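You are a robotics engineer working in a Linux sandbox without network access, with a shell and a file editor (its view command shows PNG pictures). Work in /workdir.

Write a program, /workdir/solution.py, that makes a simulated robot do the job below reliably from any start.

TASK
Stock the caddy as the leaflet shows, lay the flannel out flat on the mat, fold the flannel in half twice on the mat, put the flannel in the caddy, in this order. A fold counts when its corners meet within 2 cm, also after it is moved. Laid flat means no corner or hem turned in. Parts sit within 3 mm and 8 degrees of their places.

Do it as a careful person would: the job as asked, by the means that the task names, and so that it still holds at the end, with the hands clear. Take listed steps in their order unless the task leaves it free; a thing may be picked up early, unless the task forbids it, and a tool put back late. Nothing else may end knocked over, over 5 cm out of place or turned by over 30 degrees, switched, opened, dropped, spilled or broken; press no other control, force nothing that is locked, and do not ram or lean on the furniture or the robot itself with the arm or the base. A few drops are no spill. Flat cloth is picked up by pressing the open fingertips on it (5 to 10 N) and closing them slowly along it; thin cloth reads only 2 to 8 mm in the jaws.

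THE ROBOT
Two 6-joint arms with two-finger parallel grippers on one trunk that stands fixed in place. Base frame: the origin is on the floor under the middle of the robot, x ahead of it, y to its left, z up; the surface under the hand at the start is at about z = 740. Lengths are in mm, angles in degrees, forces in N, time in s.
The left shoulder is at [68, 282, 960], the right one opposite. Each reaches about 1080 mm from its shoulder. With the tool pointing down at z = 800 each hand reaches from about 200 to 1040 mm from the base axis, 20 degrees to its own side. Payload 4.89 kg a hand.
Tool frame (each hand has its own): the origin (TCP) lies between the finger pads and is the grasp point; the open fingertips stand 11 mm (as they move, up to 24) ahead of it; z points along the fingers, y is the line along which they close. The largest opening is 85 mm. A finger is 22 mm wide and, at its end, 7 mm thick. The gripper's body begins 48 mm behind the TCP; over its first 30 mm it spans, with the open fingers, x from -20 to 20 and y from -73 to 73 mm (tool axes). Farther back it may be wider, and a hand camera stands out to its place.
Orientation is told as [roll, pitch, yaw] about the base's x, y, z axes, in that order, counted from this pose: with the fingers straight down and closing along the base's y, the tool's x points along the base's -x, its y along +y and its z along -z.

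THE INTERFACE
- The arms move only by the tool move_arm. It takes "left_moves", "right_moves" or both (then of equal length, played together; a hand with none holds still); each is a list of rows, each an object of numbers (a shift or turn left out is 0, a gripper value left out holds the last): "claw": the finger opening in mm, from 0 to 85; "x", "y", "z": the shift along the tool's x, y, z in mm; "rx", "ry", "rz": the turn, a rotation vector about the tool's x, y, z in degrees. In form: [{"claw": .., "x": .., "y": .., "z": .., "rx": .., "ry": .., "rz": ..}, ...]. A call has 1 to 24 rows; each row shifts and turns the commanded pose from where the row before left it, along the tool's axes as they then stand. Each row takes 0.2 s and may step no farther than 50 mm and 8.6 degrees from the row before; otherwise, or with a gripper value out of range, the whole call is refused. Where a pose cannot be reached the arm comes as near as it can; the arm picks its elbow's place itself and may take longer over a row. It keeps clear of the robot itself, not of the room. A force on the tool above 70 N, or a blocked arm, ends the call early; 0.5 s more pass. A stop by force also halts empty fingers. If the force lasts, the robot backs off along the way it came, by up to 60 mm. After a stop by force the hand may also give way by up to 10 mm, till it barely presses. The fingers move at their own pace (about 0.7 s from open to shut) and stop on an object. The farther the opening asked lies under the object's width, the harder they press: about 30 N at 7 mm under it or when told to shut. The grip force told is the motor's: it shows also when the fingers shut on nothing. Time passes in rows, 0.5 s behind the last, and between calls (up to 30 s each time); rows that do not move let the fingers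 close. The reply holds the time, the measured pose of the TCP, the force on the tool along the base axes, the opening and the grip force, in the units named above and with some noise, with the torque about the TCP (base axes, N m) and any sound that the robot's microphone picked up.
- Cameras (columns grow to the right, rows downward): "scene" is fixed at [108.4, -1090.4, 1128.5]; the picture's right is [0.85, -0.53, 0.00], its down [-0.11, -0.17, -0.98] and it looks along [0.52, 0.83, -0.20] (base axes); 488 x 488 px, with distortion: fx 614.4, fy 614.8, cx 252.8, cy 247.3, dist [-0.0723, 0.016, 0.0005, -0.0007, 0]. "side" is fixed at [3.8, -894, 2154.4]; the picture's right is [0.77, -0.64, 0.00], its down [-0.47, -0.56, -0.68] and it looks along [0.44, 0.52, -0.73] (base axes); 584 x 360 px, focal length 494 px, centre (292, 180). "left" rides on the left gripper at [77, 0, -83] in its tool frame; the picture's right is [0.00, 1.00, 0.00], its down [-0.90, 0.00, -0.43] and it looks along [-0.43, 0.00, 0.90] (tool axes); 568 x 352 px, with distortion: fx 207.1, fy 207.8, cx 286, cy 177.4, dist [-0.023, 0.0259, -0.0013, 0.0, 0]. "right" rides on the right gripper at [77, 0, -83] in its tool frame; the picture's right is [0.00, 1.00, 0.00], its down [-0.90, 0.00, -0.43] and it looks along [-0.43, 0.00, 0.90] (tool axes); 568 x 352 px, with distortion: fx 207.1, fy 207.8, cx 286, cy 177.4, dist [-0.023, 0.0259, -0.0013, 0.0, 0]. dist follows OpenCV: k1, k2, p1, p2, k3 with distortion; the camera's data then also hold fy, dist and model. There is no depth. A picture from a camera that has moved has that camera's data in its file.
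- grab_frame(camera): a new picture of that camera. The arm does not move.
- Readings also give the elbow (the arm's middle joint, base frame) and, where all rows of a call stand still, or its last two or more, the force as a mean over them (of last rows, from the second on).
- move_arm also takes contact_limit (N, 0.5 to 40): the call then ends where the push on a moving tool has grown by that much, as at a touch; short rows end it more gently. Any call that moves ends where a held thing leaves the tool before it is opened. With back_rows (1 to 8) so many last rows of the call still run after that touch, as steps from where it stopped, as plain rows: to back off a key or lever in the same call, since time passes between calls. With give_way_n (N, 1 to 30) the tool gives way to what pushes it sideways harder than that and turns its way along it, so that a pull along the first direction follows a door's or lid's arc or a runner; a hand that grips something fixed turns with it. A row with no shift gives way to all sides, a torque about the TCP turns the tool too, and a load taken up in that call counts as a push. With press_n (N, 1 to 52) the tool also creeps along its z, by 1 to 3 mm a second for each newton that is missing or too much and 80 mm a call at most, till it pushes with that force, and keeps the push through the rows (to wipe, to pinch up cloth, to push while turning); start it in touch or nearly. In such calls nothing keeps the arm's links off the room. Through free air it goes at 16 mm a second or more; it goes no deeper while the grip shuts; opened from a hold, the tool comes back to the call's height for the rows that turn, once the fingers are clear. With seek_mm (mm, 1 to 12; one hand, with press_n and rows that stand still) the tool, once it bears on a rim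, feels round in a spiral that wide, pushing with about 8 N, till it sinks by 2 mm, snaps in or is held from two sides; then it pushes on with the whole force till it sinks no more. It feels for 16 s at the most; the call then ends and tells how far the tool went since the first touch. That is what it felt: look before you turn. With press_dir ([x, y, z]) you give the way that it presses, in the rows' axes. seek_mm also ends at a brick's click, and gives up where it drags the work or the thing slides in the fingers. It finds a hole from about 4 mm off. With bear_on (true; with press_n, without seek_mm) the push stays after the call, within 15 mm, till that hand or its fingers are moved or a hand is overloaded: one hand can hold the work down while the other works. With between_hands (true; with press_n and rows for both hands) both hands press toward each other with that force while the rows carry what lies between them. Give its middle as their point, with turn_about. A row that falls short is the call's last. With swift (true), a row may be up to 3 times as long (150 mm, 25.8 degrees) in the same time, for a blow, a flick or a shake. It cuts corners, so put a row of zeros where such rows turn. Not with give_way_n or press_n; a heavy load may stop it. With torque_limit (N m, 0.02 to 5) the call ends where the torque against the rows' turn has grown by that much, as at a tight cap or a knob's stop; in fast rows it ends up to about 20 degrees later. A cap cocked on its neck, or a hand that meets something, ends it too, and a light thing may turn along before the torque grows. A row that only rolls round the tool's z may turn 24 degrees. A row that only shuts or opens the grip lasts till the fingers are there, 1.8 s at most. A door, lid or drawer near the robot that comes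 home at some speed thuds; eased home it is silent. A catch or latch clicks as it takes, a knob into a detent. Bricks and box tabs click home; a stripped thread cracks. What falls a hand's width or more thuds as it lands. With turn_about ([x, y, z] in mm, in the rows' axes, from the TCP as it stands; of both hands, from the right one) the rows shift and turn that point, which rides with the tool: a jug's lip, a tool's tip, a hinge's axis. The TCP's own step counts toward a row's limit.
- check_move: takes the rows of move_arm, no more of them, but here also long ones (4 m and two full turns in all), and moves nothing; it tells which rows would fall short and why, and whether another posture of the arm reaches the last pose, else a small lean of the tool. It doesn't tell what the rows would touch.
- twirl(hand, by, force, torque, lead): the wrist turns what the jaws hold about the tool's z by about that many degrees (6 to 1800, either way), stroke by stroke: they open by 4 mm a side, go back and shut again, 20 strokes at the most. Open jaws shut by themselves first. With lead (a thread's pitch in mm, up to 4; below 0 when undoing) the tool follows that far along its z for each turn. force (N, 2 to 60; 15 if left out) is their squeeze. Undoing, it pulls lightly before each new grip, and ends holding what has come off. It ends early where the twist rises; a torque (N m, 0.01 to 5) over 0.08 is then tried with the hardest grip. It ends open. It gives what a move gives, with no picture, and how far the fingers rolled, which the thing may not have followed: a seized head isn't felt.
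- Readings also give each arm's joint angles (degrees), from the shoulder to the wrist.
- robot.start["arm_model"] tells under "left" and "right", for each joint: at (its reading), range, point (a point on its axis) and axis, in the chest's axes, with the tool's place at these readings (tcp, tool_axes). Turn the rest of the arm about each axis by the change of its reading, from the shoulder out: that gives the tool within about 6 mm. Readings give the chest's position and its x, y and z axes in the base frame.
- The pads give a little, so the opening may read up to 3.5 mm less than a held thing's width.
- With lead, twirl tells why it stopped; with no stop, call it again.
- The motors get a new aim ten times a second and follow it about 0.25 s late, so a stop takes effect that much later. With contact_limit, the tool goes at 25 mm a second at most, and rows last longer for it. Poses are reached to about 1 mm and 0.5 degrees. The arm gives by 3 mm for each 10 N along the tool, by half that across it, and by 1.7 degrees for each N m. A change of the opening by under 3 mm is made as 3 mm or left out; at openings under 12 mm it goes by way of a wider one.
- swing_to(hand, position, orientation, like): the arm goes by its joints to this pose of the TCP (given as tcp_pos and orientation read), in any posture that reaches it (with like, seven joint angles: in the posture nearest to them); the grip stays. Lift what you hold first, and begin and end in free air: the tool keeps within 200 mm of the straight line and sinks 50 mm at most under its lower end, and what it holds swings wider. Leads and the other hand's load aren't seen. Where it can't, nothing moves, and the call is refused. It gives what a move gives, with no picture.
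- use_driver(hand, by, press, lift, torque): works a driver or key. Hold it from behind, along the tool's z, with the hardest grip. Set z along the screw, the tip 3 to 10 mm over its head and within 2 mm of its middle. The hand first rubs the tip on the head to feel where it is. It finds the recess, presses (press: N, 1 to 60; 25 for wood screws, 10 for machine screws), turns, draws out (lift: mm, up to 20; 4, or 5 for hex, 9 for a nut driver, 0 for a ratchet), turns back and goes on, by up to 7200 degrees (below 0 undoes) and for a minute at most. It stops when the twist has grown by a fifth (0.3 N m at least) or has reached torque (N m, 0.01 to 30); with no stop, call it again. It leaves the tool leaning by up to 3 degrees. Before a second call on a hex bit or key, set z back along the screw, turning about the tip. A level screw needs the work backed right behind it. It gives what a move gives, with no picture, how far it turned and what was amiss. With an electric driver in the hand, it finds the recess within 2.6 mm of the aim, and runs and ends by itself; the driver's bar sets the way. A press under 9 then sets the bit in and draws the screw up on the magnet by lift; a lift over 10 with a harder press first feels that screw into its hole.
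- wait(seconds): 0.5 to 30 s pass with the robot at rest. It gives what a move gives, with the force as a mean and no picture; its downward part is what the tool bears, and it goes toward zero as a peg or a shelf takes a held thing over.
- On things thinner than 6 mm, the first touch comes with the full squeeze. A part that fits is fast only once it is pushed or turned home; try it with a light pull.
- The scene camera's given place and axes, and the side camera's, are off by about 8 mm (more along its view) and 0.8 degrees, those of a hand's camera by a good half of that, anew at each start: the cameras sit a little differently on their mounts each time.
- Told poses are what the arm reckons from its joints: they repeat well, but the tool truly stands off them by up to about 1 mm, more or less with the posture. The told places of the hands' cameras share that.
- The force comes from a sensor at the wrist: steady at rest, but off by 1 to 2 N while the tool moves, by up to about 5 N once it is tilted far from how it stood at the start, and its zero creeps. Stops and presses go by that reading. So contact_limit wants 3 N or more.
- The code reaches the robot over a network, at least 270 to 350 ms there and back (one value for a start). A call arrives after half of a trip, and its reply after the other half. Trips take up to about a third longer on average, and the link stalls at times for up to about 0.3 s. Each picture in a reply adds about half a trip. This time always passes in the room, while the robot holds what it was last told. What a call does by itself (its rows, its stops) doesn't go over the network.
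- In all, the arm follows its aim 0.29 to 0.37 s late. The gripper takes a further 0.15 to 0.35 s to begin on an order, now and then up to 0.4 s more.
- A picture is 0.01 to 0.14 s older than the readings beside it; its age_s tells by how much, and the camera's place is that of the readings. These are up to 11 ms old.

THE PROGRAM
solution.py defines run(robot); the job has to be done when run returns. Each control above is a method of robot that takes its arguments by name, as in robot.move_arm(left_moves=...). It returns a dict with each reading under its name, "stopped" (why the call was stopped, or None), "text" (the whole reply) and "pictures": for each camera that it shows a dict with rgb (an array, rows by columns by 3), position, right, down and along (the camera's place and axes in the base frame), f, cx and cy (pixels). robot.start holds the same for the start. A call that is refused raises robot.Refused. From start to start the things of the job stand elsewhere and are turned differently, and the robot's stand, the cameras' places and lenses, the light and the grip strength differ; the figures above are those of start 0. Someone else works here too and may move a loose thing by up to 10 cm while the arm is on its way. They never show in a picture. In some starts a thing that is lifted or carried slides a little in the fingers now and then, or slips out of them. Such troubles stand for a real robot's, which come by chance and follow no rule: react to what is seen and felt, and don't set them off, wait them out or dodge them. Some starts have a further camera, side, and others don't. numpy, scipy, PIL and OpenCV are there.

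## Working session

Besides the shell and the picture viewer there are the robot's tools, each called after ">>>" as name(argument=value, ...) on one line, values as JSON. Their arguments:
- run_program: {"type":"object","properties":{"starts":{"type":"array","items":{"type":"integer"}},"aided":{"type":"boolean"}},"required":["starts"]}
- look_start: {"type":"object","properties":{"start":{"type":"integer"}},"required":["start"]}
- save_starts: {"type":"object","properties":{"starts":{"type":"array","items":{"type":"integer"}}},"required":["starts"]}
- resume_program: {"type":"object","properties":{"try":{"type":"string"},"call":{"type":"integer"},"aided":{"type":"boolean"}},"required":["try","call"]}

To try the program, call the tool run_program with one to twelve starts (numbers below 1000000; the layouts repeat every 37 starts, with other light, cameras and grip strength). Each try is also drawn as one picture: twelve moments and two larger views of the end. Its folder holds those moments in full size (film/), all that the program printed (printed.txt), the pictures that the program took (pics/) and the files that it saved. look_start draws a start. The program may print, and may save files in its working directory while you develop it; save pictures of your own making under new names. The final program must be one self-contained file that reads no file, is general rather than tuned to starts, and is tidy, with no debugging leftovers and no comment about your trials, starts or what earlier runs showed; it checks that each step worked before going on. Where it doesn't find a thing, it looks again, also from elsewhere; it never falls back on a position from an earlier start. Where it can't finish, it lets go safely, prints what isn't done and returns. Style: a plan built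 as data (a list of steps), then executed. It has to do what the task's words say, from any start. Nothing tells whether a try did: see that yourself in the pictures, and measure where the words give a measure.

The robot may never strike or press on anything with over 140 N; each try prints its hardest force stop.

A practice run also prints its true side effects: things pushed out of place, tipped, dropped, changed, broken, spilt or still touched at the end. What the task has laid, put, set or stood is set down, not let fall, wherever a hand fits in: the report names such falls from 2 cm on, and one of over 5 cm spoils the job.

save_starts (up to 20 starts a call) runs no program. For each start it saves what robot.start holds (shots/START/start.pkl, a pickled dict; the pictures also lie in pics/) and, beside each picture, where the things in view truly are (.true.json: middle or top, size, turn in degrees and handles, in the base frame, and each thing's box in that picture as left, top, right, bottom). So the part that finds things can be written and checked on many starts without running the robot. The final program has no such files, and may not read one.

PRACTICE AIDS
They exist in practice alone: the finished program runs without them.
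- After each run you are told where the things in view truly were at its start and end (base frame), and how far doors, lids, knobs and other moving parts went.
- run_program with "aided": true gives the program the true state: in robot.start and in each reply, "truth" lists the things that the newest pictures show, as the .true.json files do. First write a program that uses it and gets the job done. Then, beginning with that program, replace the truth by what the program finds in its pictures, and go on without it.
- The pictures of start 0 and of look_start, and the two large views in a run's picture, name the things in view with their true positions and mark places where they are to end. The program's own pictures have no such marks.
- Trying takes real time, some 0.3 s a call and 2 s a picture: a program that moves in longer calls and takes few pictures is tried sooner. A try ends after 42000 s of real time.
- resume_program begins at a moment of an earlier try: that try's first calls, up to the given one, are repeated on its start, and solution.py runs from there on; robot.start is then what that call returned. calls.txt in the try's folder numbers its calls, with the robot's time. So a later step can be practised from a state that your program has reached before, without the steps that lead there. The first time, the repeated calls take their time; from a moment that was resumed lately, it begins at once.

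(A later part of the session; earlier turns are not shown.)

View /workdir/v/a.png

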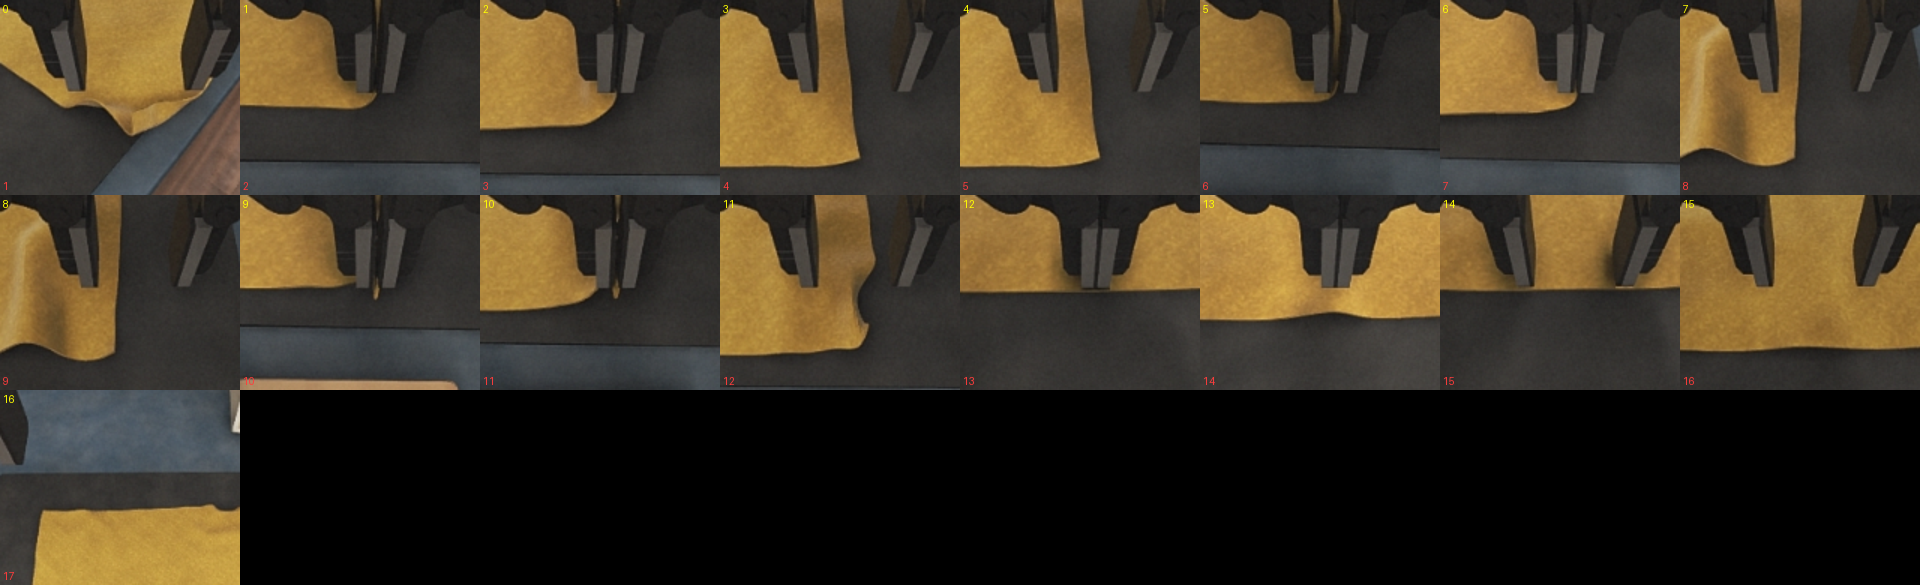

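```bash
cd /workdir; wc -l src/*.py dev/*.py; cat src/a_core.py
```

```text
   337 src/a_core.py
   151 src/b_fit.py
    89 src/c_see.py
   306 src/d_bench.py
   321 src/e_stock.py
   371 src/f_fold.py
    70 dev/base0.py
    13 dev/cam.py
    42 dev/chain.py
    28 dev/chain2.py
   165 dev/exp1.py
    34 dev/exp2.py
     9 dev/exp3.py
    14 dev/exp4.py
    17 dev/exp5.py
    63 dev/exp6.py
    27 dev/exp7.py
    48 dev/exp8.py
    23 dev/lib.py
    44 dev/mock.py
    14 dev/mont.py
    11 dev/ov.py
    28 dev/ovs.py
    22 dev/pm.py
    26 dev/pq.py
    19 dev/pz.py
    12 dev/sh.py
    18 dev/t1.py
    20 dev/t10.py
    30 dev/t11.py
     9 dev/t12.py
    19 dev/t13.py
    24 dev/t14.py
    27 dev/t15.py
     7 dev/t16.py
     9 dev/t17.py
    12 dev/t18.py
    42 dev/t2.py
    19 dev/t20.py
     8 dev/t21.py
    18 dev/t22.py
    25 dev/t23.py
    17 dev/t24.py
    14 dev/t25.py
    10 dev/t26.py
    24 dev/t27.py
    26 dev/t28.py
    23 dev/t29.py
    28 dev/t3.py
    11 dev/t30.py
    10 dev/t31.py
    12 dev/t32.py
     4 dev/t33.py
    15 dev/t4.py
    20 dev/t5.py
    41 dev/t6.py
    18 dev/t7.py
    29 dev/t8.py
    20 dev/t9.py
    22 dev/tv.py
    66 dev/xc.py
    12 dev/zc.py
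  3013 total
"""Stock the polishing caddy, then spread the flannel, fold it twice and put it in the caddy.

Lengths are in mm, angles in degrees, places in the base frame. A hand's pose is the vector
[x, y, z, lean_x, lean_y, yaw]: the tool is turned by yaw about the vertical and then leant, so
that the fingers point toward (lean_x, lean_y) by as many degrees as that vector is long.
"""
import itertools
from functools import cached_property, lru_cache
from typing import NamedTuple
import pickle, time  #D

import cv2
import numpy as np
from scipy import ndimage, optimize, spatial
from scipy.spatial.transform import Rotation

HANDS = ("left", "right")
UP = np.array([0.0, 0.0, 1.0])
TOOL_DOWN = np.diag([-1.0, 1.0, -1.0])
PAD_WIDTH = 22.0
_LOG = open("log.txt", "w")  #D
_PICS = []  #D
np.set_printoptions(precision=1, suppress=True, linewidth=200)  #D
def log(*a):  #D
    print(*[round(float(x), 2) if isinstance(x, (float, np.floating)) else x for x in a], file=_LOG); _LOG.flush()  #D


class Mishap(Exception):
    """A thing is not where it was thought to be; a new look and a new try may help."""


class Failed(Exception):
    """A step could not be done."""


# ---------------------------------------------------------------- geometry

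def heading(angle):
    return np.array([np.cos(np.radians(angle)), np.sin(np.radians(angle))])


def bearing(vector):
    return float(np.degrees(np.arctan2(vector[1], vector[0])))


def wrap(angle, period=360.0):
    return (angle + period / 2) % period - period / 2


def norm(vector):
    return np.linalg.norm(vector, axis=-1)


def unit(vector):
    return np.asarray(vector, float) / max(norm(vector), 1e-9)


def across(vector):
    """The plane vector turned a quarter turn to the left."""
    return np.array([-vector[1], vector[0]])


def at_height(point, z):
    return np.array([point[0], point[1], z], float)


def pose(point, yaw=0.0, lean=(0.0, 0.0)):
    return np.array([*point[:3], *lean, yaw], float)


def shifted(q, offset):
    return q + np.array([*offset, 0.0, 0.0, 0.0])


def at_least(q, z):
    return shifted(q, max(0.0, z - q[2]) * UP)


def lean_matrix(lean):
    return Rotation.from_rotvec([lean[1], -lean[0], 0.0], degrees=True).as_matrix()


def tool_axes(q):
    return lean_matrix(q[3:5]) @ turn_matrix("z", q[5]) @ TOOL_DOWN


def downward(q):
    """The downward direction in the tool's axes."""
    return (-tool_axes(q)[2]).tolist()


def turn_matrix(axis, angle):
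    return Rotation.from_euler(axis, angle, degrees=True).as_matrix()


def frame(point, axes=np.eye(3)):
    return np.block([[axes, np.array(point, float)[:, None]], [np.zeros((1, 3)), np.ones((1, 1))]])


def level_frame(place, z=0.0):
    """The frame at a place [x, y, yaw] of the table."""
    return frame(at_height(place, z), turn_matrix("z", place[2]))


def carried(matrix, points):
    return np.asarray(points, float) @ matrix[:3, :3].T + matrix[:3, 3]


def pose_of(tool):
    """The pose of a hand whose tool has this frame."""
    lean = unit(tool[:2, 2]) * np.degrees(np.arccos(np.clip(-tool[2, 2], -1, 1)))
    return pose(tool[:3, 3], bearing((lean_matrix(lean).T @ tool[:3, :3] @ TOOL_DOWN)[:, 0]), lean)


def tip_ahead(opening):
    """How far the fingertips stand ahead of the TCP; the linkage swings them forward as they shut."""
    return np.sqrt(57.15 ** 2 - (opening / 2 - 5.1) ** 2) - 32.8


# ---------------------------------------------------------------- the arms

SIDE = {"left": 1.0, "right": -1.0}
UPPER_ARM, FOREARM, WRIST_SIDE, WRIST_AHEAD, WRIST_TO_TCP = 425.0, 392.0, 134.0, 100.0, 242.0


def shoulder(hand):
    return np.array([60.0, 420.0 * SIDE[hand], 960.0])


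class Posture:
    """Where the joints of an arm lie for a pose of its hand."""

    def __init__(self, hand, q):
        axes, base, side = tool_axes(q), shoulder(hand), SIDE[hand]
        self.wrist = q[:3] - WRIST_TO_TCP * axes[:, 2]
        flat = (self.wrist - base)[:2]
        self.azimuth = bearing(flat) + side * np.degrees(np.arcsin(min(1.0, WRIST_SIDE / norm(flat))))
        ahead, normal = at_height(heading(self.azimuth), 0), at_height(heading(self.azimuth + 90), 0)
        link = np.cross(axes[:, 2], normal)
        self.regular = norm(link)
        link = unit(link)
        self.inner_wrist = self.wrist - WRIST_AHEAD * link
        self.forearm_end = self.inner_wrist + side * WRIST_SIDE * normal
        out, rise = (self.forearm_end - base) @ ahead, self.forearm_end[2] - base[2]
        span = np.hypot(out, rise)
        self.spare = min(UPPER_ARM + FOREARM - span, span - 200.0)
        cosine = (UPPER_ARM ** 2 + span ** 2 - FOREARM ** 2) / (2 * UPPER_ARM * span)
        lift = np.arctan2(rise, out) + np.arccos(np.clip(cosine, -1, 1))
        self.elbow = base + UPPER_ARM * (np.cos(lift) * ahead + np.sin(lift) * UP)
        self.roll = np.degrees(np.arctan2(np.cross(-link, axes[:, 0]) @ axes[:, 2], -link @ axes[:, 0]))
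        self.roll += 360 * np.round((self.azimuth - q[5] - self.roll) / 360)

    def underside(self):
        """Points under the wrist's joints."""
        disc = np.insert(45 * heading(np.arange(0, 360, 45)).T, 2, -62, axis=1)
        return np.vstack([joint + disc for joint in (self.wrist, self.inner_wrist, self.forearm_end)])

    def fine(self, spare=10.0):
        return self.spare >= spare and abs(self.roll) <= 170 and self.regular > 0.3


def leant_to_reach(hand, point, yaw, ahead=0.0, toward=None, least=0.0):
    """The pose with this point so far ahead of the TCP, and with the smallest lean that the arm reaches.

    It leans away from the shoulder, or else along the bearing toward."""
    if toward is None:
        toward = bearing(point - shoulder(hand))
    for tilt in np.arange(least, 75.0, 2.0):
        q = pose(point, yaw, tilt * heading(toward))
        q = shifted(q, -ahead * tool_axes(q)[:, 2])
        if Posture(hand, q).spare >= 10:
            break
    return q


# ---------------------------------------------------------------- pictures

class View:
    """A picture of a hand's camera, with the camera's frame and lens and with the frame and opening of the hand."""

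    def __init__(self, data, hand, tool, opening):
        self.rgb, self.hand, self.tool, self.opening = data["rgb"].astype(np.float32), hand, tool, opening
        self.told = frame(data["position"], Rotation.from_matrix(np.column_stack([data["right"], data["down"], data["along"]])).as_matrix())
        self.lens = np.array([[data["f"], 0, data["cx"]], [0, data.get("fy", data["f"]), data["cy"]], [0, 0, 1]], float)
        self.dist = np.array(data.get("dist", np.zeros(5)), float)
        self.mount(np.zeros(6))

    @cached_property
    def tones(self):
        """For each pixel: log red over green, log blue over green, and log green."""
        red, green, blue = np.moveaxis(np.log(cv2.GaussianBlur(self.rgb, (0, 0), 0.6) + 2), -1, 0)
        return np.stack([red - green, blue - green, green], -1)

    def mount(self, error):
        """Correct the told place by the shift and the turn with which the camera sits on its mount."""
        self.position = carried(self.told, error[:3])
        self.axes = self.told[:3, :3] @ Rotation.from_rotvec(error[3:], degrees=True).as_matrix()

    def shows(self, points):
        """Which of the points lie within the picture and not behind the fingers."""
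        pixels = self.project(points)
        inside = (pixels > 4).all(-1) & (pixels < np.array(self.rgb.shape[1::-1]) - 5).all(-1)
        eye, ray = (self.position - self.tool[:3, 3]) @ self.tool[:3, :3], (np.asarray(points, float) - self.position) @ self.tool[:3, :3]
        _, y, z = np.moveaxis(eye + ray * (eye[0] - PAD_WIDTH / 2) / np.maximum(-ray[..., :1], 1e-6), -1, 0)
        behind = tip_ahead(self.opening) + 4 - z
        between = (np.abs(y) < 0.85 * self.opening / 2 - 3) & (z > -35)
        return inside & ((behind < 0) | between | (np.abs(y) > self.opening / 2 + 14 + behind))

    def project(self, points):
        """Pixels of the points; far outside the picture for those that the camera cannot see."""
        local = (np.asarray(points, float) - self.position) @ self.axes
        depth = np.maximum(local[..., 2], 1e-3)
        x, y = local[..., 0] / depth, local[..., 1] / depth
        r2 = np.minimum(x * x + y * y, 4.0)
        k1, k2, p1, p2, k3 = self.dist
        gain = 1 + r2 * (k1 + r2 * (k2 + r2 * k3))
        u = x * gain + 2 * p1 * x * y + p2 * (r2 + 2 * x * x)
        v = y * gain + p1 * (r2 + 2 * y * y) + 2 * p2 * x * y
        pixels = np.stack([u, v], -1) * self.lens.diagonal()[:2] + self.lens[:2, 2]
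        return np.where(r2[..., None] < 4.0, pixels, -1000.0)

    def rays(self, pixels):
        pixels = np.asarray(pixels, float)
        ideal = cv2.undistortPoints(pixels.reshape(-1, 1, 2), self.lens, self.dist).reshape(-1, 2)
        rays = np.column_stack([ideal, np.ones(len(ideal))]) @ self.axes.T
        return (rays / norm(rays)[:, None]).reshape(*pixels.shape[:-1], 3)

    def on_plane(self, pixels, point, normal=UP):
        rays = self.rays(pixels)
        return self.position + rays * (((point - self.position) @ normal) / (rays @ normal))[..., None]

    def sample(self, image, points, outside=0.0):
        """The image's values at the pixels where a two-dimensional array of points appears."""
        pixels = self.project(points).astype(np.float32)
        return cv2.remap(image.astype(np.float32), pixels[..., 0], pixels[..., 1], cv2.INTER_LINEAR,
                         borderMode=cv2.BORDER_CONSTANT, borderValue=(outside,) * 3)

    def edge_strength(self, lines):
        """How fast the colour changes along these lines of pixels; changes of shade count less."""
        slope = slopes(self.rgb, lines)
        return norm(slope - 0.6 * slope.mean(axis=-1, keepdims=True))


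def slopes(image, lines):
    return ndimage.gaussian_filter1d(cv2.remap(image, lines[..., 0], lines[..., 1], cv2.INTER_CUBIC), 1.5, axis=1, order=1, mode="nearest")


def triangulate(eyes, points):
    """The place where the lines from the eyes through the points meet, and the widest miss."""
    rejections = [np.eye(3) - np.outer(d, d) for d in (unit(point - eye) for eye, point in zip(eyes, points))]
    place = np.linalg.solve(sum(rejections), sum(r @ eye for r, eye in zip(rejections, eyes)))
    return place, max(norm(r @ (place - eye)) for r, eye in zip(rejections, eyes))


# ---------------------------------------------------------------- the robot

class Rig:
    """The robot, driven by poses in the base frame."""

    def __init__(self, robot):
        self.robot = robot
        self.reading = robot.start
        self.aim = {hand: self.pose(hand) for hand in HANDS}
        self.mounts = {hand: np.zeros(6) for hand in HANDS}
        self.eyes = {}

    def tool(self, hand):
        axes = Rotation.from_euler("xyz", self.reading[hand + "_orientation"], degrees=True).as_matrix() @ TOOL_DOWN
        return frame(self.reading[hand + "_tcp_pos"], axes)

    def pose(self, hand, tool=None):
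        q = pose_of(self.tool(hand) if tool is None else tool)
        roll = -SIDE[hand] * self.reading[hand + "_joint angles"][6]
        q[5] += 360 * np.round((Posture(hand, q).roll - roll) / 360)
        return q

    def opening(self, hand):
        return self.reading[hand + "_opening"]

    def force(self, hand):
        return np.array(self.reading[hand + "_ft_force"], float)

    def send(self, rows, **options):
        """One call of move_arm; returns why it was stopped, or None."""
        t0 = time.time()  #D
        self.reading = self.robot.move_arm(**{hand + "_moves": moves for hand, moves in rows.items()}, **options)
        log("   t", self.reading["t"], "w", round(time.time() - t0), "n", len(list(rows.values())[0]), options or "", (self.reading["stopped"] or "")[:150], *[f"{h[0].upper()} {self.pose(h)} F{self.force(h)} o{self.opening(h)} g{self.reading[h + '_grasp_force']}" for h in rows])  #D
        return self.reading["stopped"]

    def move(self, paths, step=45.0, turn=8.4, claw=None, **options):
        """Lead the hands together through their lists of poses; returns why they were stopped, or None."""
        paths = {hand: np.vstack([self.aim[hand], path]) for hand, path in paths.items()}
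        legs = np.array([np.diff(path, axis=0) for path in paths.values()])
        turn /= 1 + max(norm(path[:, 3:5]).max() for path in paths.values()) / 200
        counts = np.maximum(norm(legs[..., :3]) / step, norm(legs[..., 3:]) / turn).max(axis=0)
        counts = np.maximum(np.ceil(counts - 1e-6), 1).astype(int)
        marks = np.concatenate([[0]] + [leg + np.arange(1, n + 1) / n for leg, n in enumerate(counts)])
        poses = {hand: np.column_stack([np.interp(marks, np.arange(len(path)), column) for column in path.T]) for hand, path in paths.items()}
        for batch in np.array_split(np.arange(1, len(marks)), np.ceil((len(marks) - 1) / 24)):
            rows = {hand: [row_between(way[k - 1], way[k]) for k in batch] for hand, way in poses.items()}
            for hand in set(rows) & set(claw or ()):
                rows[hand][0]["claw"] = float(claw[hand])
            stopped = self.send(rows, **options)
            misses = {hand: self.pose(hand) - way[batch[-1]] for hand, way in poses.items()}
            for hand, miss in misses.items():
                astray = stopped or norm(miss[:3]) > 5 or norm(miss[3:]) > 2
                if astray and not stopped: log("   ASTRAY", hand, miss, [l[:200] for l in self.reading["text"].split("\n") if ":" not in l[:25]][:1])  #D
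                self.aim[hand] = poses[hand][batch[-1]] + (miss if astray or "press_n" in options else 0)
            if stopped or max(norm(miss[:3]) for miss in misses.values()) > 15:
                return stopped or "fell short"
        return None

    def grip(self, openings, **options):
        """Take the jaws through their lists of openings while the arms stand still."""
        stopped = self.send({hand: [{"claw": float(w)} for w in widths] for hand, widths in openings.items()}, **options)
        if stopped or options:
            self.aim.update({hand: self.pose(hand) for hand in openings})
        return stopped

    def look(self, camera):
        reply = self.robot.grab_frame(camera=camera)
        hand = camera if camera in HANDS else "left"
        view = View(reply["pictures"][camera], hand, self.tool(hand), self.opening(hand))
        view.mount(self.mounts.get(camera, np.zeros(6)))
        if camera in self.eyes:
            view.tool = view.told @ np.linalg.inv(self.eyes[hand])
            self.aim[hand] = self.pose(hand, view.tool)
        view.index = len(_PICS); _PICS.append(dict(reply["pictures"][camera], cam=camera, mount=self.mounts.get(camera), tool=view.tool, truth=reply.get("truth"), reading={k: v for k, v in self.reading.items() if k.startswith(HANDS) or k == "t"}))  #D
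        fl = [t for t in reply.get("truth") or [] if t["name"] == "flannel"]  #D
        log("   pic", view.index, camera, *([np.array(fl[0]["own_corners"]).astype(int).tolist(), fl[0]["top_z"], fl[0]["lies_open"]] if fl else []))  #D
        return view


def row_between(a, b):
    axes = tool_axes(a)
    turn = Rotation.from_matrix(axes.T @ tool_axes(b)).as_rotvec(degrees=True)
    return dict(zip(("x", "y", "z", "rx", "ry", "rz"), map(float, [*axes.T @ (b - a)[:3], *turn])))
```

```bash
cd /workdir; cat src/f_fold.py
```

```text
# ---------------------------------------------------------------- handling the flannel

FINGERTIPS = tip_ahead(0.0)
STRADDLE, BITE, PINCH_FORCE = 50.0, 18.0, 5.0
HOME = np.array([30.0, 30.0]) - np.array(MAT_SIZE) / 2
HANG, STIFFNESS = 287.0, 0.75
FLING = ((70, 330), (-55, 320), (50, 320), (170, 300), (200, 320), (180, 280), (180, 150), (120, 50), (20, 28), (0, 8))
CLEAR = pose((600, -120, 950), 20)


class Hem(NamedTuple):
    """One of the two hems that run from the mat's near right corner: its direction, and the direction into the cloth."""
    along: float
    inward: float
    start: tuple = (0.0, 0.0)

    @property
    def sense(self):
        return int(np.sign(self.inward - self.along))


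NEAR_HEM, RIGHT_HEM, FAR_HEM = Hem(90.0, 0.0), Hem(0.0, 90.0), Hem(90.0, 180.0, (270.0, 0.0))


def straddle(bite):
    """The opening with which both fingertips come down on a corner that they take so far from its point."""
    return 8 + 2.3 * bite


def tilts(poses):
    return np.array([norm(poses[hand][3:5]) for hand in HANDS])


class Folder:
    """Spreads the flannel, folds it and puts it away."""

    def __init__(self, rig, bench):
        self.rig, self.bench = rig, bench
        self.reversed = dict.fromkeys(HANDS, 0.0)

    @property
    def yaw(self):
        return self.bench.mat[2]

    def on_mat(self, spot, rise=0.0):
        return at_height(placed(spot, self.bench.mat), MAT_TOP + rise)

    def over_mat(self, point):
        return (np.abs(turn_matrix("z", -self.yaw)[:2, :2] @ (point - self.bench.mat[:2])) < np.array(MAT_SIZE) / 2 + 5).all()

    def fingertips(self, hand):
        q = self.rig.aim[hand]
        return q[:3] + FINGERTIPS * tool_axes(q)[:, 2]

    def span(self):
        return norm(self.fingertips("left") - self.fingertips("right"))

    def holds(self, hand):
        return 1.0 < self.rig.opening(hand) < 20

    def go(self, paths, **options):
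        """Move the hands, and make sure that they get there."""
        stopped = self.rig.move(paths, **options)
        if stopped:
            log("SHORT", stopped)  #D
            raise Mishap

    def carry(self, paths, **options):
        """Move the hands, and make sure that they still hold the flannel."""
        self.go(paths, **options)
        if not all(map(self.holds, paths)):
            log("LOST")  #D
            raise Mishap

    def outline(self, hand, spot, half):
        return outline_in(self.rig.look(hand), at_height(spot, MAT_TOP + LAYER), half)

    def overview(self, hands=HANDS):
        """The flannel's outline, seen from high above the mat; of the hands only these move."""
        goals = {"left": leant_to_reach("left", self.on_mat((-25, -15), 345), 0.0), "right": CLEAR}
        self.go({hand: [at_least(self.rig.aim[hand], 880), goals[hand]] for hand in hands}, claw={"left": 85})
        log("OVERVIEW")  #D
        return self.outline("left", self.bench.mat, 300)

    # -- taking hold and letting go

    def take(self, tips, bite=BITE, least=0.0, yaws=None):
        """Look closely at each hand's tip, set a fingertip on either side of it and pinch it up."""
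        rig, yaws = self.rig, {"left": 0.0, "right": 45.0, **(yaws or {})}

        def over(hand, tip, rise, bite=bite):
            point = at_height(tip.point + bite * heading(tip.inward), MAT_TOP + 4 + rise)
            toward = tip.inward + 180 * (heading(tip.inward) @ (point - shoulder(hand))[:2] < 0)
            yaw = yaws[hand] + wrap(tip.inward - yaws[hand], 180)
            return leant_to_reach(hand, point, yaw, tip_ahead(straddle(bite)), toward, least)

        self.go({hand: [at_least(rig.aim[hand], 880), over(hand, tip, 130), over(hand, tip, 75)] for hand, tip in tips.items()},
                claw=dict.fromkeys(tips, straddle(bite)))
        for hand, tip in tips.items():
            for depth in (bite, bite + 4, bite + 8):
                old = tip  #D
                tip = tip.refound(self.outline(hand, tip.point, 90))
                log("PINCH", hand, old.point, tip.point, tip.inward, norm(over(hand, tip, 0)[3:5]))  #D
                self.go({hand: [over(hand, tip, rise, depth) for rise in (45, 15, 0)]})
                rig.grip({hand: straddle(depth) * np.array([1, 1, 1, 0.6, 0.3, 0, 0])}, press_n=PINCH_FORCE, press_dir=downward(rig.aim[hand]))
                rig.look(hand)  #D
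                rig.move({hand: [shifted(rig.aim[hand], 12 * UP)]})
                if self.holds(hand):
                    break
                self.go({hand: [over(hand, tip, 75)]}, claw={hand: straddle(depth + 4)})
            else:
                raise Mishap
            self.reversed[hand] = 180.0 * (abs(wrap(tip.inward - rig.aim[hand][5])) > 90)

    def take_hem(self, hem, outline, bite=BITE, least=0.0, yaws=None):
        corners = corners_of(outline, self.yaw)
        along = bearing(corners[hem.sense] - corners[0])
        self.take({"right": Tip(corners[0], along + 45 * hem.sense), "left": Tip(corners[hem.sense], along + 135 * hem.sense)}, bite, least, yaws)

    def let_go(self, hands):
        """Press the pinched corners on the ground and open the fingers on them, which draws the pinch out again."""
        rig = self.rig
        rig.grip({hand: [0, 0, 0, 0, 18, 18, 32, 32, 42, 42, STRADDLE] for hand in hands}, press_n=4.0)
        rig.move({hand: [shifted(rig.aim[hand], 70 * UP)] for hand in hands}, step=35)
        for hand in hands: rig.look(hand)  #D

    def put_down(self):
        """Bring the flannel down on the mat, if a hand still holds it, and open the hands."""
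        rig = self.rig
        hand = next(filter(self.holds, HANDS), None)
        for other in HANDS[::-1]:
            if other != hand:
                rig.grip({other: [STRADDLE]})
                rig.move({other: [at_least(rig.aim[other], 900), PARKED[other]]})
        if hand:
            stations = [self.held(hand, self.on_mat(HOME + ahead, rise), self.yaw + 45) for ahead, rise in ((140, 430), (40, 25))]
            rig.move({hand: stations})
            rig.grip({hand: [STRADDLE]})

    # -- holding it with both hands

    def held(self, hand, point, inward, least=0.0):
        """The pose in which the hand holds its tip at this point, with the cloth toward inward."""
        return leant_to_reach(hand, point, wrap(inward - self.reversed[hand]), FINGERTIPS, least=least)

    def stretched(self, middle, along, span, splay, leans=(0.0, 0.0), twist=0.0):
        """The poses in which the hands hold the ends of a line; the tips are turned off that line by splay."""
        half = at_height(span / 2 * heading(along), 0)

        def poses(left, right):
            return {"left": self.held("left", middle + half, along + 180 - splay, left), "right": self.held("right", middle - half, along + splay + twist, right)}

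        left, right = tilts(poses(*leans))
        if abs(along) < 45:  # The left arm reaches over the right hand, which has to pass between its wrist and its elbow.
            right = max(right, left + 14 * min(1.0, (middle[2] - MAT_TOP) / 100))
            left = max(left, right - 32)
        return poses(left, right)

    def holding(self, hem, span, ahead, rise, leans=(0.0, 0.0), splay=45.0, twist=0.0):
        """The poses in which the hands hold the hem, so far ahead of its place at the mat's edge."""
        middle = self.on_mat(HOME + hem.start + ahead * heading(hem.inward) + span / 2 * heading(hem.along), rise)
        return self.stretched(middle, self.yaw + hem.along, span, splay * hem.sense, leans, twist)

    def follow(self, stations, **options):
        self.carry({hand: [poses[hand] for poses in stations] for hand in HANDS}, **options)

    def stretch(self, hem, poses, span, most, pull=3.0):
        """Widen the span until the cloth between the hands is taut; poses(span) tells where the hands are."""
        rig, along, pulls = self.rig, at_height(heading(self.yaw + hem.along), 0), []
        for span in np.arange(span, max(span + 1, most), 7.0):
            self.follow([poses(span)] * 3)
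            pulls.append((rig.force("right") - rig.force("left")) @ along / 2)
            if pulls[-1] - min(pulls) > 0.7 * pull:
                break
        log("STRETCH", span, np.round(np.array(pulls) - min(pulls), 1).tolist())  #D
        return span - max(pulls[-1] - min(pulls) - pull, 0) / STIFFNESS

    def shake(self, poses):
        """Shake the creases out of the hanging flannel; poses(offset) tells where the hands are."""
        def rows(offsets):
            stations = [poses(offset) for offset in offsets]
            self.carry({hand: [station[hand] for station in stations] for hand in stations[0]}, step=149, turn=25, swift=True)
        self.rig.look("scene")  #D
        for kind in V["shake"]:
            log("SHAKE", kind)  #D
            rows({"a": [72, -72] * 6 + [0], "p": [72, 72, -72, -72] * 3 + [72, 72, 0], "t": [72, -72, 0] * 4}[kind])
            self.rig.look("scene")  #D
            self.rig.look("scene")  #D
            self.rig.robot.wait(seconds=1.0)
            self.rig.look("scene")  #D

    def fling(self, hem):
        """Lift the held hem, pull it taut, shake the flannel, fling it out over the mat and draw it back."""
        span, leans = self.span() - 10, tilts(self.holding(hem, 290, 200, 325))

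        def poses(span, ahead=100.0, rise=330.0):
            return self.holding(hem, span, ahead, rise, min(1.0, rise / 280) * leans)

        self.follow([poses(span, 40, 150), poses(span)], step=35)
        span = self.stretch(hem, poses, span, 310)
        self.shake(lambda offset: poses(span, 100 + offset))
        span = self.stretch(hem, poses, span - 7, 310)
        log("LAY fling", hem.along, span, leans)  #D
        self.follow([poses(span, 150)] * 4)
        self.follow([poses(span, *station) for station in FLING], step=149, turn=25, swift=True)
        self.let_go(HANDS)

    def draw_over_edge(self):
        """Lift the held hem, turn it to the far side, shake the flannel before the table and draw it up over the edge."""
        span = self.span() - 10
        along = bearing(self.fingertips("left") - self.fingertips("right")) - self.yaw

        def poses(span, ahead=350.0, rise=335.0, lean=35.0, twist=0.0):
            return self.holding(FAR_HEM, span, ahead, rise, (lean, lean), twist=twist)

        turning = [self.stretched(self.on_mat(HOME + np.array(spot), rise), self.yaw + angle, span, 45)
                   for spot, rise, angle in (((130, 40), 150, along), ((110, 70), 330, 0.7 * along + 27), ((50, 120), 335, 0.3 * along + 63))]
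        self.follow(turning + [poses(span)], step=35)
        span = self.stretch(FAR_HEM, poses, span, 310)
        self.shake(lambda offset: poses(span, 350 + offset))
        span = self.stretch(FAR_HEM, poses, span - 7, 310)
        end = next(ahead for ahead in range(0, 100, 4) if tilts(poses(span, ahead, 10, 0))[1] < 58)
        lean = tilts(poses(span, end, 10, 0))[1]
        twist = np.clip(1.5 * lean - 20, 0, 40)
        log("LAY edge", span, end, lean)  #D
        self.follow([poses(span, 380), poses(span, 380, 170), poses(span, 270, 95, 25), poses(span, end + 60, 35, 0, twist), poses(span, end, 10 + lean / 6, 0, twist)], step=30)
        if lean < 25:
            self.let_go(HANDS)
        else:
            self.rig.grip({"right": [20]})
            self.go({"right": [shifted(self.rig.aim["right"], (-5, -5, 70))]})
            self.let_go(["left"])

    # -- spreading

    def draw_out(self, tip):
        """Lift the flannel by this tip and draw it across the mat; returns its outline round the tail, by the right hand."""
        def along_diagonal(ahead, rise):
            return self.held("left", self.on_mat(HOME + (0, 15) + ahead * heading(45), rise), self.yaw + 225)

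        self.take({"left": tip}, bite=14.0)
        self.carry({"left": [shifted(self.rig.aim["left"], 150 * UP), along_diagonal(40, 435)]}, step=40)
        self.shake(lambda offset: {"left": along_diagonal(40 + offset, 435)})
        self.carry({"left": [along_diagonal(-35, 435)] * 4 + [along_diagonal(15, 385), along_diagonal(250, 170), along_diagonal(385, 25)]}, step=35)
        self.go({"right": [leant_to_reach("right", self.on_mat(HOME + 10, 200), 45.0)]}, claw={"right": STRADDLE})
        log("TAILPIC")  #D
        return self.outline("right", self.on_mat(HOME + 70), 190)

    def open_up(self, outline):
        """Get the heaped flannel by two neighbouring corners."""
        tip = sharpest_tip(outline, self.over_mat)
        for attempt in range(4):
            outline = self.draw_out(tip)
            tip = tip_at(outline, extreme(outline, self.yaw + 225))
            length = norm(tip.point - self.fingertips("left")[:2])
            log("TAIL", tip.point, tip.inward, length)  #D
            if 325 < length < (380 if attempt < 2 and not V["wipe"] else 450):
                break
            if not V["wipe"] and length > 290:
                tip = beside(outline, tip, 70.0)
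            self.rig.grip({"left": [STRADDLE]})
            self.go({"left": [shifted(self.rig.aim["left"], 80 * UP)], "right": [CLEAR]})
        else:
            raise Mishap
        self.take({"right": tip})
        span = self.span() - 10
        leans = tilts(self.holding(NEAR_HEM, span + 20, 230, 290, splay=0.0))

        def poses(span, ahead=230.0, rise=290.0):
            return self.holding(NEAR_HEM, span, ahead, rise, min(1.0, rise / 250) * leans, 0.0)

        self.follow([poses(span, 60, 150), poses(span)], step=35)
        span = self.stretch(NEAR_HEM, poses, span, min(span + 70, 430), 1.5)
        log("LAY triangle", span)  #D
        self.follow([poses(span, 230, 255), poses(span, 120, 130), poses(span, 20, 40), poses(span, -15, 12)], step=35)
        self.let_go(["left"])
        outline = self.overview(["left"])
        if V["wipe"]:  #D
            apex = tip_at(outline, extreme(outline, self.yaw - 10))  #D
            at = lambda d, rise=0: leant_to_reach("left", at_height(apex.point + d * heading(apex.inward), MAT_TOP + 7 + rise), wrap(apex.inward, 180), FINGERTIPS)  #D
            self.go({"left": [at(35, 100), at(35, 20), at(35)]}, claw={"left": 0})  #D
            self.rig.move({"left": [at(35)] * 5 + [at(85)]}, step=10, press_n=V["wipe"])  #D
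            outline = self.overview(["left"])  #D
        self.take({"left": tip_at(outline, extreme(outline, self.yaw - 10))})
        log("SPAN", self.span())  #D
        if not 170 < self.span() < 315:
            raise Mishap

    def is_flat(self, outline):
        corners = corners_of(outline, self.yaw)
        sides, stray = norm(corners - np.roll(corners, -1, axis=0)), misfit(outline, corners).max()
        log("FLAT?", coverage(outline), sides, stray)  #D
        return np.abs(sides - CLOTH).max() < 18 and stray < 14

    def spread(self):
        hem = RIGHT_HEM
        for _ in range(8):
            try:
                outline = self.overview()
                if self.is_flat(outline):
                    return outline
                if self.rig.reading["t"] > LIMIT: raise Failed  #D
                corners = corners_of(outline, self.yaw)
                hem = NEAR_HEM if hem == RIGHT_HEM else RIGHT_HEM
                if norm(corners[hem.sense] - corners[0]) < 200:
                    hem = NEAR_HEM if hem == RIGHT_HEM else RIGHT_HEM
                if coverage(outline) < 0.55 or norm(corners[hem.sense] - corners[0]) < 200:
                    hem = RIGHT_HEM
                    self.open_up(outline)
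                else:
                    self.take_hem(hem, outline)
                if hem == RIGHT_HEM and V["edge"]:
                    self.draw_over_edge()
                else:
                    self.fling(hem)
            except Mishap:
                where()  #D
                self.put_down()
        raise Failed("the flannel would not lie flat")

    # -- folding

    def fold(self, hem, outline, bite, least):
        """Lift the flannel by the hem, lay its lower half down backward and bring the upper half back over it."""
        rig, inset, leans = self.rig, bite / np.sqrt(2), (least, least)
        self.take_hem(hem, outline, bite, least, {"left": self.yaw + hem.along + 135 * hem.sense})
        span = self.span() - 10

        def poses(span, ahead=-10.0, rise=HANG + 25):
            return self.holding(hem, span, ahead, rise, leans)

        self.follow([poses(span, 25, 150), poses(span)], step=30)
        span = self.stretch(hem, poses, span, span + 40, 1.2)
        rig.look("scene")  #D
        self.follow([poses(span, ahead, rise) for ahead, rise in ((-10, HANG + 10), (45, HANG - 30), (160, 160), (95, 115), (70, 75))], step=25)
        guesses = {hand: Tip(self.on_mat(HOME + 12 * heading(hem.inward) + along * heading(hem.along))[:2], self.yaw + hem.along + splay * hem.sense)
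                   for hand, along, splay in (("right", -inset, 45), ("left", span + inset, 135))}
        right, left = (tip.refound(self.outline(hand, tip.point, 110), 60).point for hand, tip in guesses.items())
        log("GOALS", right, left, right - guesses["right"].point, left - guesses["left"].point, span, norm(right - left))  #D
        along = bearing(left - right)

        def landing(ahead, rise):
            middle = (right + left) / 2 + (inset + ahead) * heading(along + 90 * hem.sense)
            return self.stretched(at_height(middle, MAT_TOP + rise), along, span, 45 * hem.sense, leans)

        self.follow([landing(20, 45), landing(0, 12)], step=15)
        for hand in HANDS: rig.look(hand)  #D
        self.let_go(HANDS)
        outline = self.overview()
        corners = corners_of(outline, self.yaw)  #D
        log("FOLDED", norm(corners - np.roll(corners, -1, axis=0)), misfit(outline, corners).max())  #D
        return outline

    def stow(self, outline):
        rig, bench = self.rig, self.bench
        self.go({"left": [PARKED["left"]]})
        self.take({"right": Tip(corners_of(outline, self.yaw)[0], self.yaw + 45)}, bite=28.0)

        def over_tray(ahead, rise):
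            return self.held("right", at_height(bench.in_caddy(TRAY_MIDDLE + ahead * heading(45)), TRAY_FLOOR + rise), bench.caddy[2] + 45)

        lift = [self.held("right", self.fingertips("right") + way, self.yaw + 45) for way in ((25, 25, 100), (35, 35, 240))]
        self.carry({"right": lift + [over_tray(110, 250)] * 4}, step=25)
        rig.look("scene")  #D
        self.carry({"right": [over_tray(110, 190), over_tray(40, 130), over_tray(-45, 55), over_tray(-72, 16)]}, step=20)
        self.let_go(["right"])
        rig.move({"right": [pose(at_height(bench.in_caddy(TRAY_MIDDLE), 950))]}, claw={"right": 85})
        log("STOWED")  #D
        rig.look("right")
```

```bash
cd /workdir; cat src/c_see.py; cat dev/exp8.py; cat dev/build.sh dev/lc.sh
```

```text
# ---------------------------------------------------------------- seeing the flannel

CLOTH, LAYER = 300.0, 3.0


def cloth_mask(view):
    """The pixels that show the yellow flannel."""
    rgb = cv2.GaussianBlur(view.rgb, (0, 0), 0.7)
    red, green, blue = np.moveaxis(np.log(rgb + 4), -1, 0)
    amount = (rgb[..., 0] + rgb[..., 1]) / 2 - rgb[..., 2]
    mask = ((green - blue) - 0.6 * np.abs(red - green) > 0.38) & (amount > 12)
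    inner = ndimage.binary_erosion(mask, iterations=2)
    return inner | (mask & (amount > 0.45 * ndimage.maximum_filter(amount, 5)))


def outline_in(view, middle, half):
    """The flannel's outline on the level plane through middle, as plane points."""
    points = grid(middle, (half, half), 1.0, middle[2])
    patch = ndimage.binary_opening(view.sample(cloth_mask(view), points) > 0.5)
    contours = cv2.findContours(patch.astype(np.uint8), cv2.RETR_EXTERNAL, cv2.CHAIN_APPROX_NONE)[0]
    best = max(contours, key=cv2.contourArea, default=None)
    if best is None or cv2.contourArea(best) < 600:
        raise Mishap
    return points[best[:, 0, 1], best[:, 0, 0], :2]


def extreme(points, angle, band=1.5):
    reach = points @ heading(angle)
    return points[reach > reach.max() - band].mean(axis=0)


def coverage(outline):
    """The share of the open flannel's area that this outline holds."""
    return cv2.contourArea(outline.astype(np.float32)) / CLOTH ** 2


class Tip(NamedTuple):
    """A point of the flannel's outline, and the direction from there into the cloth."""
    point: np.ndarray
    inward: float

    def refound(self, outline, reach=45.0):
        """The same tip on this outline."""
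        near = outline[norm(outline - self.point) < reach]
        if len(near) < 20:
            raise Mishap
        depth = near @ heading(self.inward) + 0.25 * np.abs((near - self.point) @ heading(self.inward + 90))
        return self._replace(point=near[depth < depth.min() + 1.5].mean(axis=0))


def tip_at(outline, point):
    """The tip at this point of the outline; it points along the middle between its two sides."""
    near = outline[norm(outline - point) < 45] - point
    return Tip(point, bearing((near / np.maximum(norm(near), 10)[:, None]).sum(axis=0)))


def sharpest_tip(outline, allowed):
    """The allowed tip that has the least cloth round it."""
    contour, spots = outline.astype(np.float32), np.mgrid[-20:21:2, -20:21:2].reshape(2, -1).T
    spots = spots[norm(spots) <= 20]

    def bulk(point):
        return 1000 * (not allowed(point)) + sum(cv2.pointPolygonTest(contour, tuple(map(float, spot)), False) > 0 for spot in point + spots)

    return tip_at(outline, min(cv2.convexHull(contour)[:, 0].astype(float), key=bulk))


def corners_of(outline, yaw):
    """The corners of an outline that lies about square to the yaw: near right, far right, far left, near left."""
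    return np.array([extreme(outline, yaw + angle) for angle in (225, 315, 45, 135)])


def misfit(outline, corners):
    """How far the sides between the corners are from the outline, for 30 points on each side."""
    sides = np.linspace(corners, np.roll(corners, -1, axis=0), 30, axis=1)
    return spatial.cKDTree(outline).query(sides)[0]


def beside(outline, tip, distance):
    """The point of the straighter side that lies at this distance from the tip."""
    ring = np.roll(outline, -norm(outline - tip.point).argmin(), axis=0)
    sides = [side[:np.argmax(norm(side - tip.point) > distance + 25)] for side in (ring, ring[::-1])]
    side = min(sides, key=lambda side: np.abs((side - side[0]) @ across(unit(side[-1] - side[0]))).mean())
    point = side[np.argmax(norm(side - tip.point) > distance)]
    normal = across(unit(side[-1] - side[len(side) // 2]))
    inside = cv2.pointPolygonTest(outline.astype(np.float32), tuple(map(float, point + 6 * normal)), False) > 0
    return Tip(point, bearing(normal if inside else -normal))


LIMIT = 300
STARTS = {0: [695, 324, 986, 628, -202, 984], 1: [564, 289, 1055, 413, -585, 1089], 3: [599, 292, 1086, 713, -360, 1031], 5: [671, 332, 1032, 628, -161, 1057], 6: [647, 395, 1076, 429, -557, 1110], 8: [580, 433, 1075, 617, -78, 994], 9: [644, 279, 1086, 397, -627, 998], 13: [693, 281, 997, 653, -267, 1049], 14: [644, 461, 997, 592, -119, 1001], 15: [632, 360, 1076, 555, -79, 1019], 18: [709, 273, 1020, 679, -190, 1010], 24: [559, 300, 1059, 662, -195, 1059]}
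VARIANTS = {0: ("ap", 1, 0), 1: ("pa", 1, 2.0), 3: ("a", 0, 0), 5: ("p", 1, 0), 6: ("t", 1, 0), 8: ("ap", 1, 0), 9: ("ap", 0, 4.0), 13: ("pa", 0, 0), 14: ("a", 1, 0), 15: ("pa", 0, 0), 18: ("a", 1, 1.0), 24: ("pt", 1, 0)}
V = {}
STATE1 = {'mounts': {'left': [7.336094342105079, 2.5115261275753444, -0.7903383360728284, 0.4540182739110957, -0.3130675695806135, 0.4723462426814908], 'right': [-0.3511395895851785, 0.3775809682904762, 0.4218056319843477, -0.02153339046775369, -0.4815374804919695, 0.5265930372067051]}, 'mat': [831.4643269681391, 303.7782325728117, -0.13887292517053487], 'caddy': [812.0117360615187, -39.99613180845269, -0.11027581168863647], 'eyes': {'left': [[0.0008296244760468419, -0.9030600934165336, -0.42951342167824036, 76.75983019343646], [0.9999996550079038, 0.0007669483084581374, 0.00031902094750765886, -0.1907888964898632], [4.131950555810726e-05, -0.42951353816709126, 0.9030604181470278, -83.2423598040729], [0.0, 0.0, 0.0, 1.0]], 'right': [[0.0007114431306205482, -0.903055440956637, -0.4295234154353942, 76.80064725999398], [0.9999996962629912, 0.0007791952928285495, 1.812791920649537e-05, -0.3390950595107865], [0.0003183121073942752, -0.42952329787022026, 0.9030557210184169, -82.9564826143975], [0.0, 0.0, 0.0, 1.0]]}}


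def where():
    import traceback
    log("MISHAP", " < ".join(f"{f.name}:{f.lineno}" for f in traceback.extract_tb(__import__("sys").exc_info()[2])))


def run(robot):
    resumed = robot.start.get("t", 99) > 1
    if resumed:
        robot.start.update(robot.wait(seconds=0.5))
    rig, bench = Rig(robot), Bench()
    stocker, folder = Stocker(rig, bench), Folder(rig, bench)
    bench.search = lambda *a: None
    try:
        if resumed:
            rig.mounts = {k: np.array(v) for k, v in STATE1["mounts"].items()}
            rig.eyes = {k: np.array(v) for k, v in STATE1["eyes"].items()}
            bench.mat, bench.caddy = np.array(STATE1["mat"]), np.array(STATE1["caddy"])
            log("calibration 1", [0] * 12 + STATE1["mat"])
            rig.grip({"left": [40], "right": [40]})
            rig.move({"left": [shifted(rig.aim["left"], (-20, 20, 60))], "right": [shifted(rig.aim["right"], (-20, -20, 80))]})
            outline = folder.overview()
            folder.is_flat(outline)
        else:
            here = np.r_[robot.start["left_tcp_pos"], robot.start["right_tcp_pos"]]
            V.update(zip(("shake", "edge", "wipe"), VARIANTS[min(STARTS, key=lambda s: norm(here - STARTS[s]))]))
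            log("VARIANT", V)
            stocker.survey()
            log("STATE", dict(mounts={k: v.tolist() for k, v in rig.mounts.items()}, mat=list(map(float, bench.mat)), caddy=list(map(float, bench.caddy)), eyes={k: v.tolist() for k, v in rig.eyes.items()}))
            outline = folder.spread()
        if rig.reading["t"] < LIMIT:
            outline = folder.fold(RIGHT_HEM, outline, 13.0, 0.0)
            outline = folder.fold(NEAR_HEM, outline, 18.0, 14.0)
            folder.stow(outline)
    except (Mishap, Failed, robot.Refused):
        where()
        log(__import__("sys").exc_info()[1])
        rig.look("scene")
    finally:
        pickle.dump(_PICS, open("pics.pkl", "wb"))
#!/bin/bash
cd /workdir; cat "$@" > solution.py; python3 -m py_compile solution.py && date
#!/bin/bash
# compact cloth log
awk '/^OVERVIEW/{ov=1;next} /^   pic/{ if(ov){printf "\nov%s:%s",$2,$NF; ov=0}; next} /^   t /{ if($0 ~ /press_n.: 5/){n=split($0,a," "); printf " %s",a[n-1]} if ($0 ~ /force|block|left the/) printf " [[%s]]",substr($0,1,120); next} /^PINCH/{printf " P%s",substr($2,1,1)} /^TAIL/{printf " tail%d",$NF} /^SPAN/{printf " span%d",$2} /^STRETCH/{printf " st%d",$2} /^LAY/{printf " lay%d",$2} /^SLIDE/{printf " sl%d",$2} /^(MISHAP|LOST|SHORT|GOALS|FOLDED|STOW)/{printf " %s",$0}' runs/$1/log.txt | sed 's/np.float64//g; s/  */ /g' | cut -c1-${2:-230}; echo
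```

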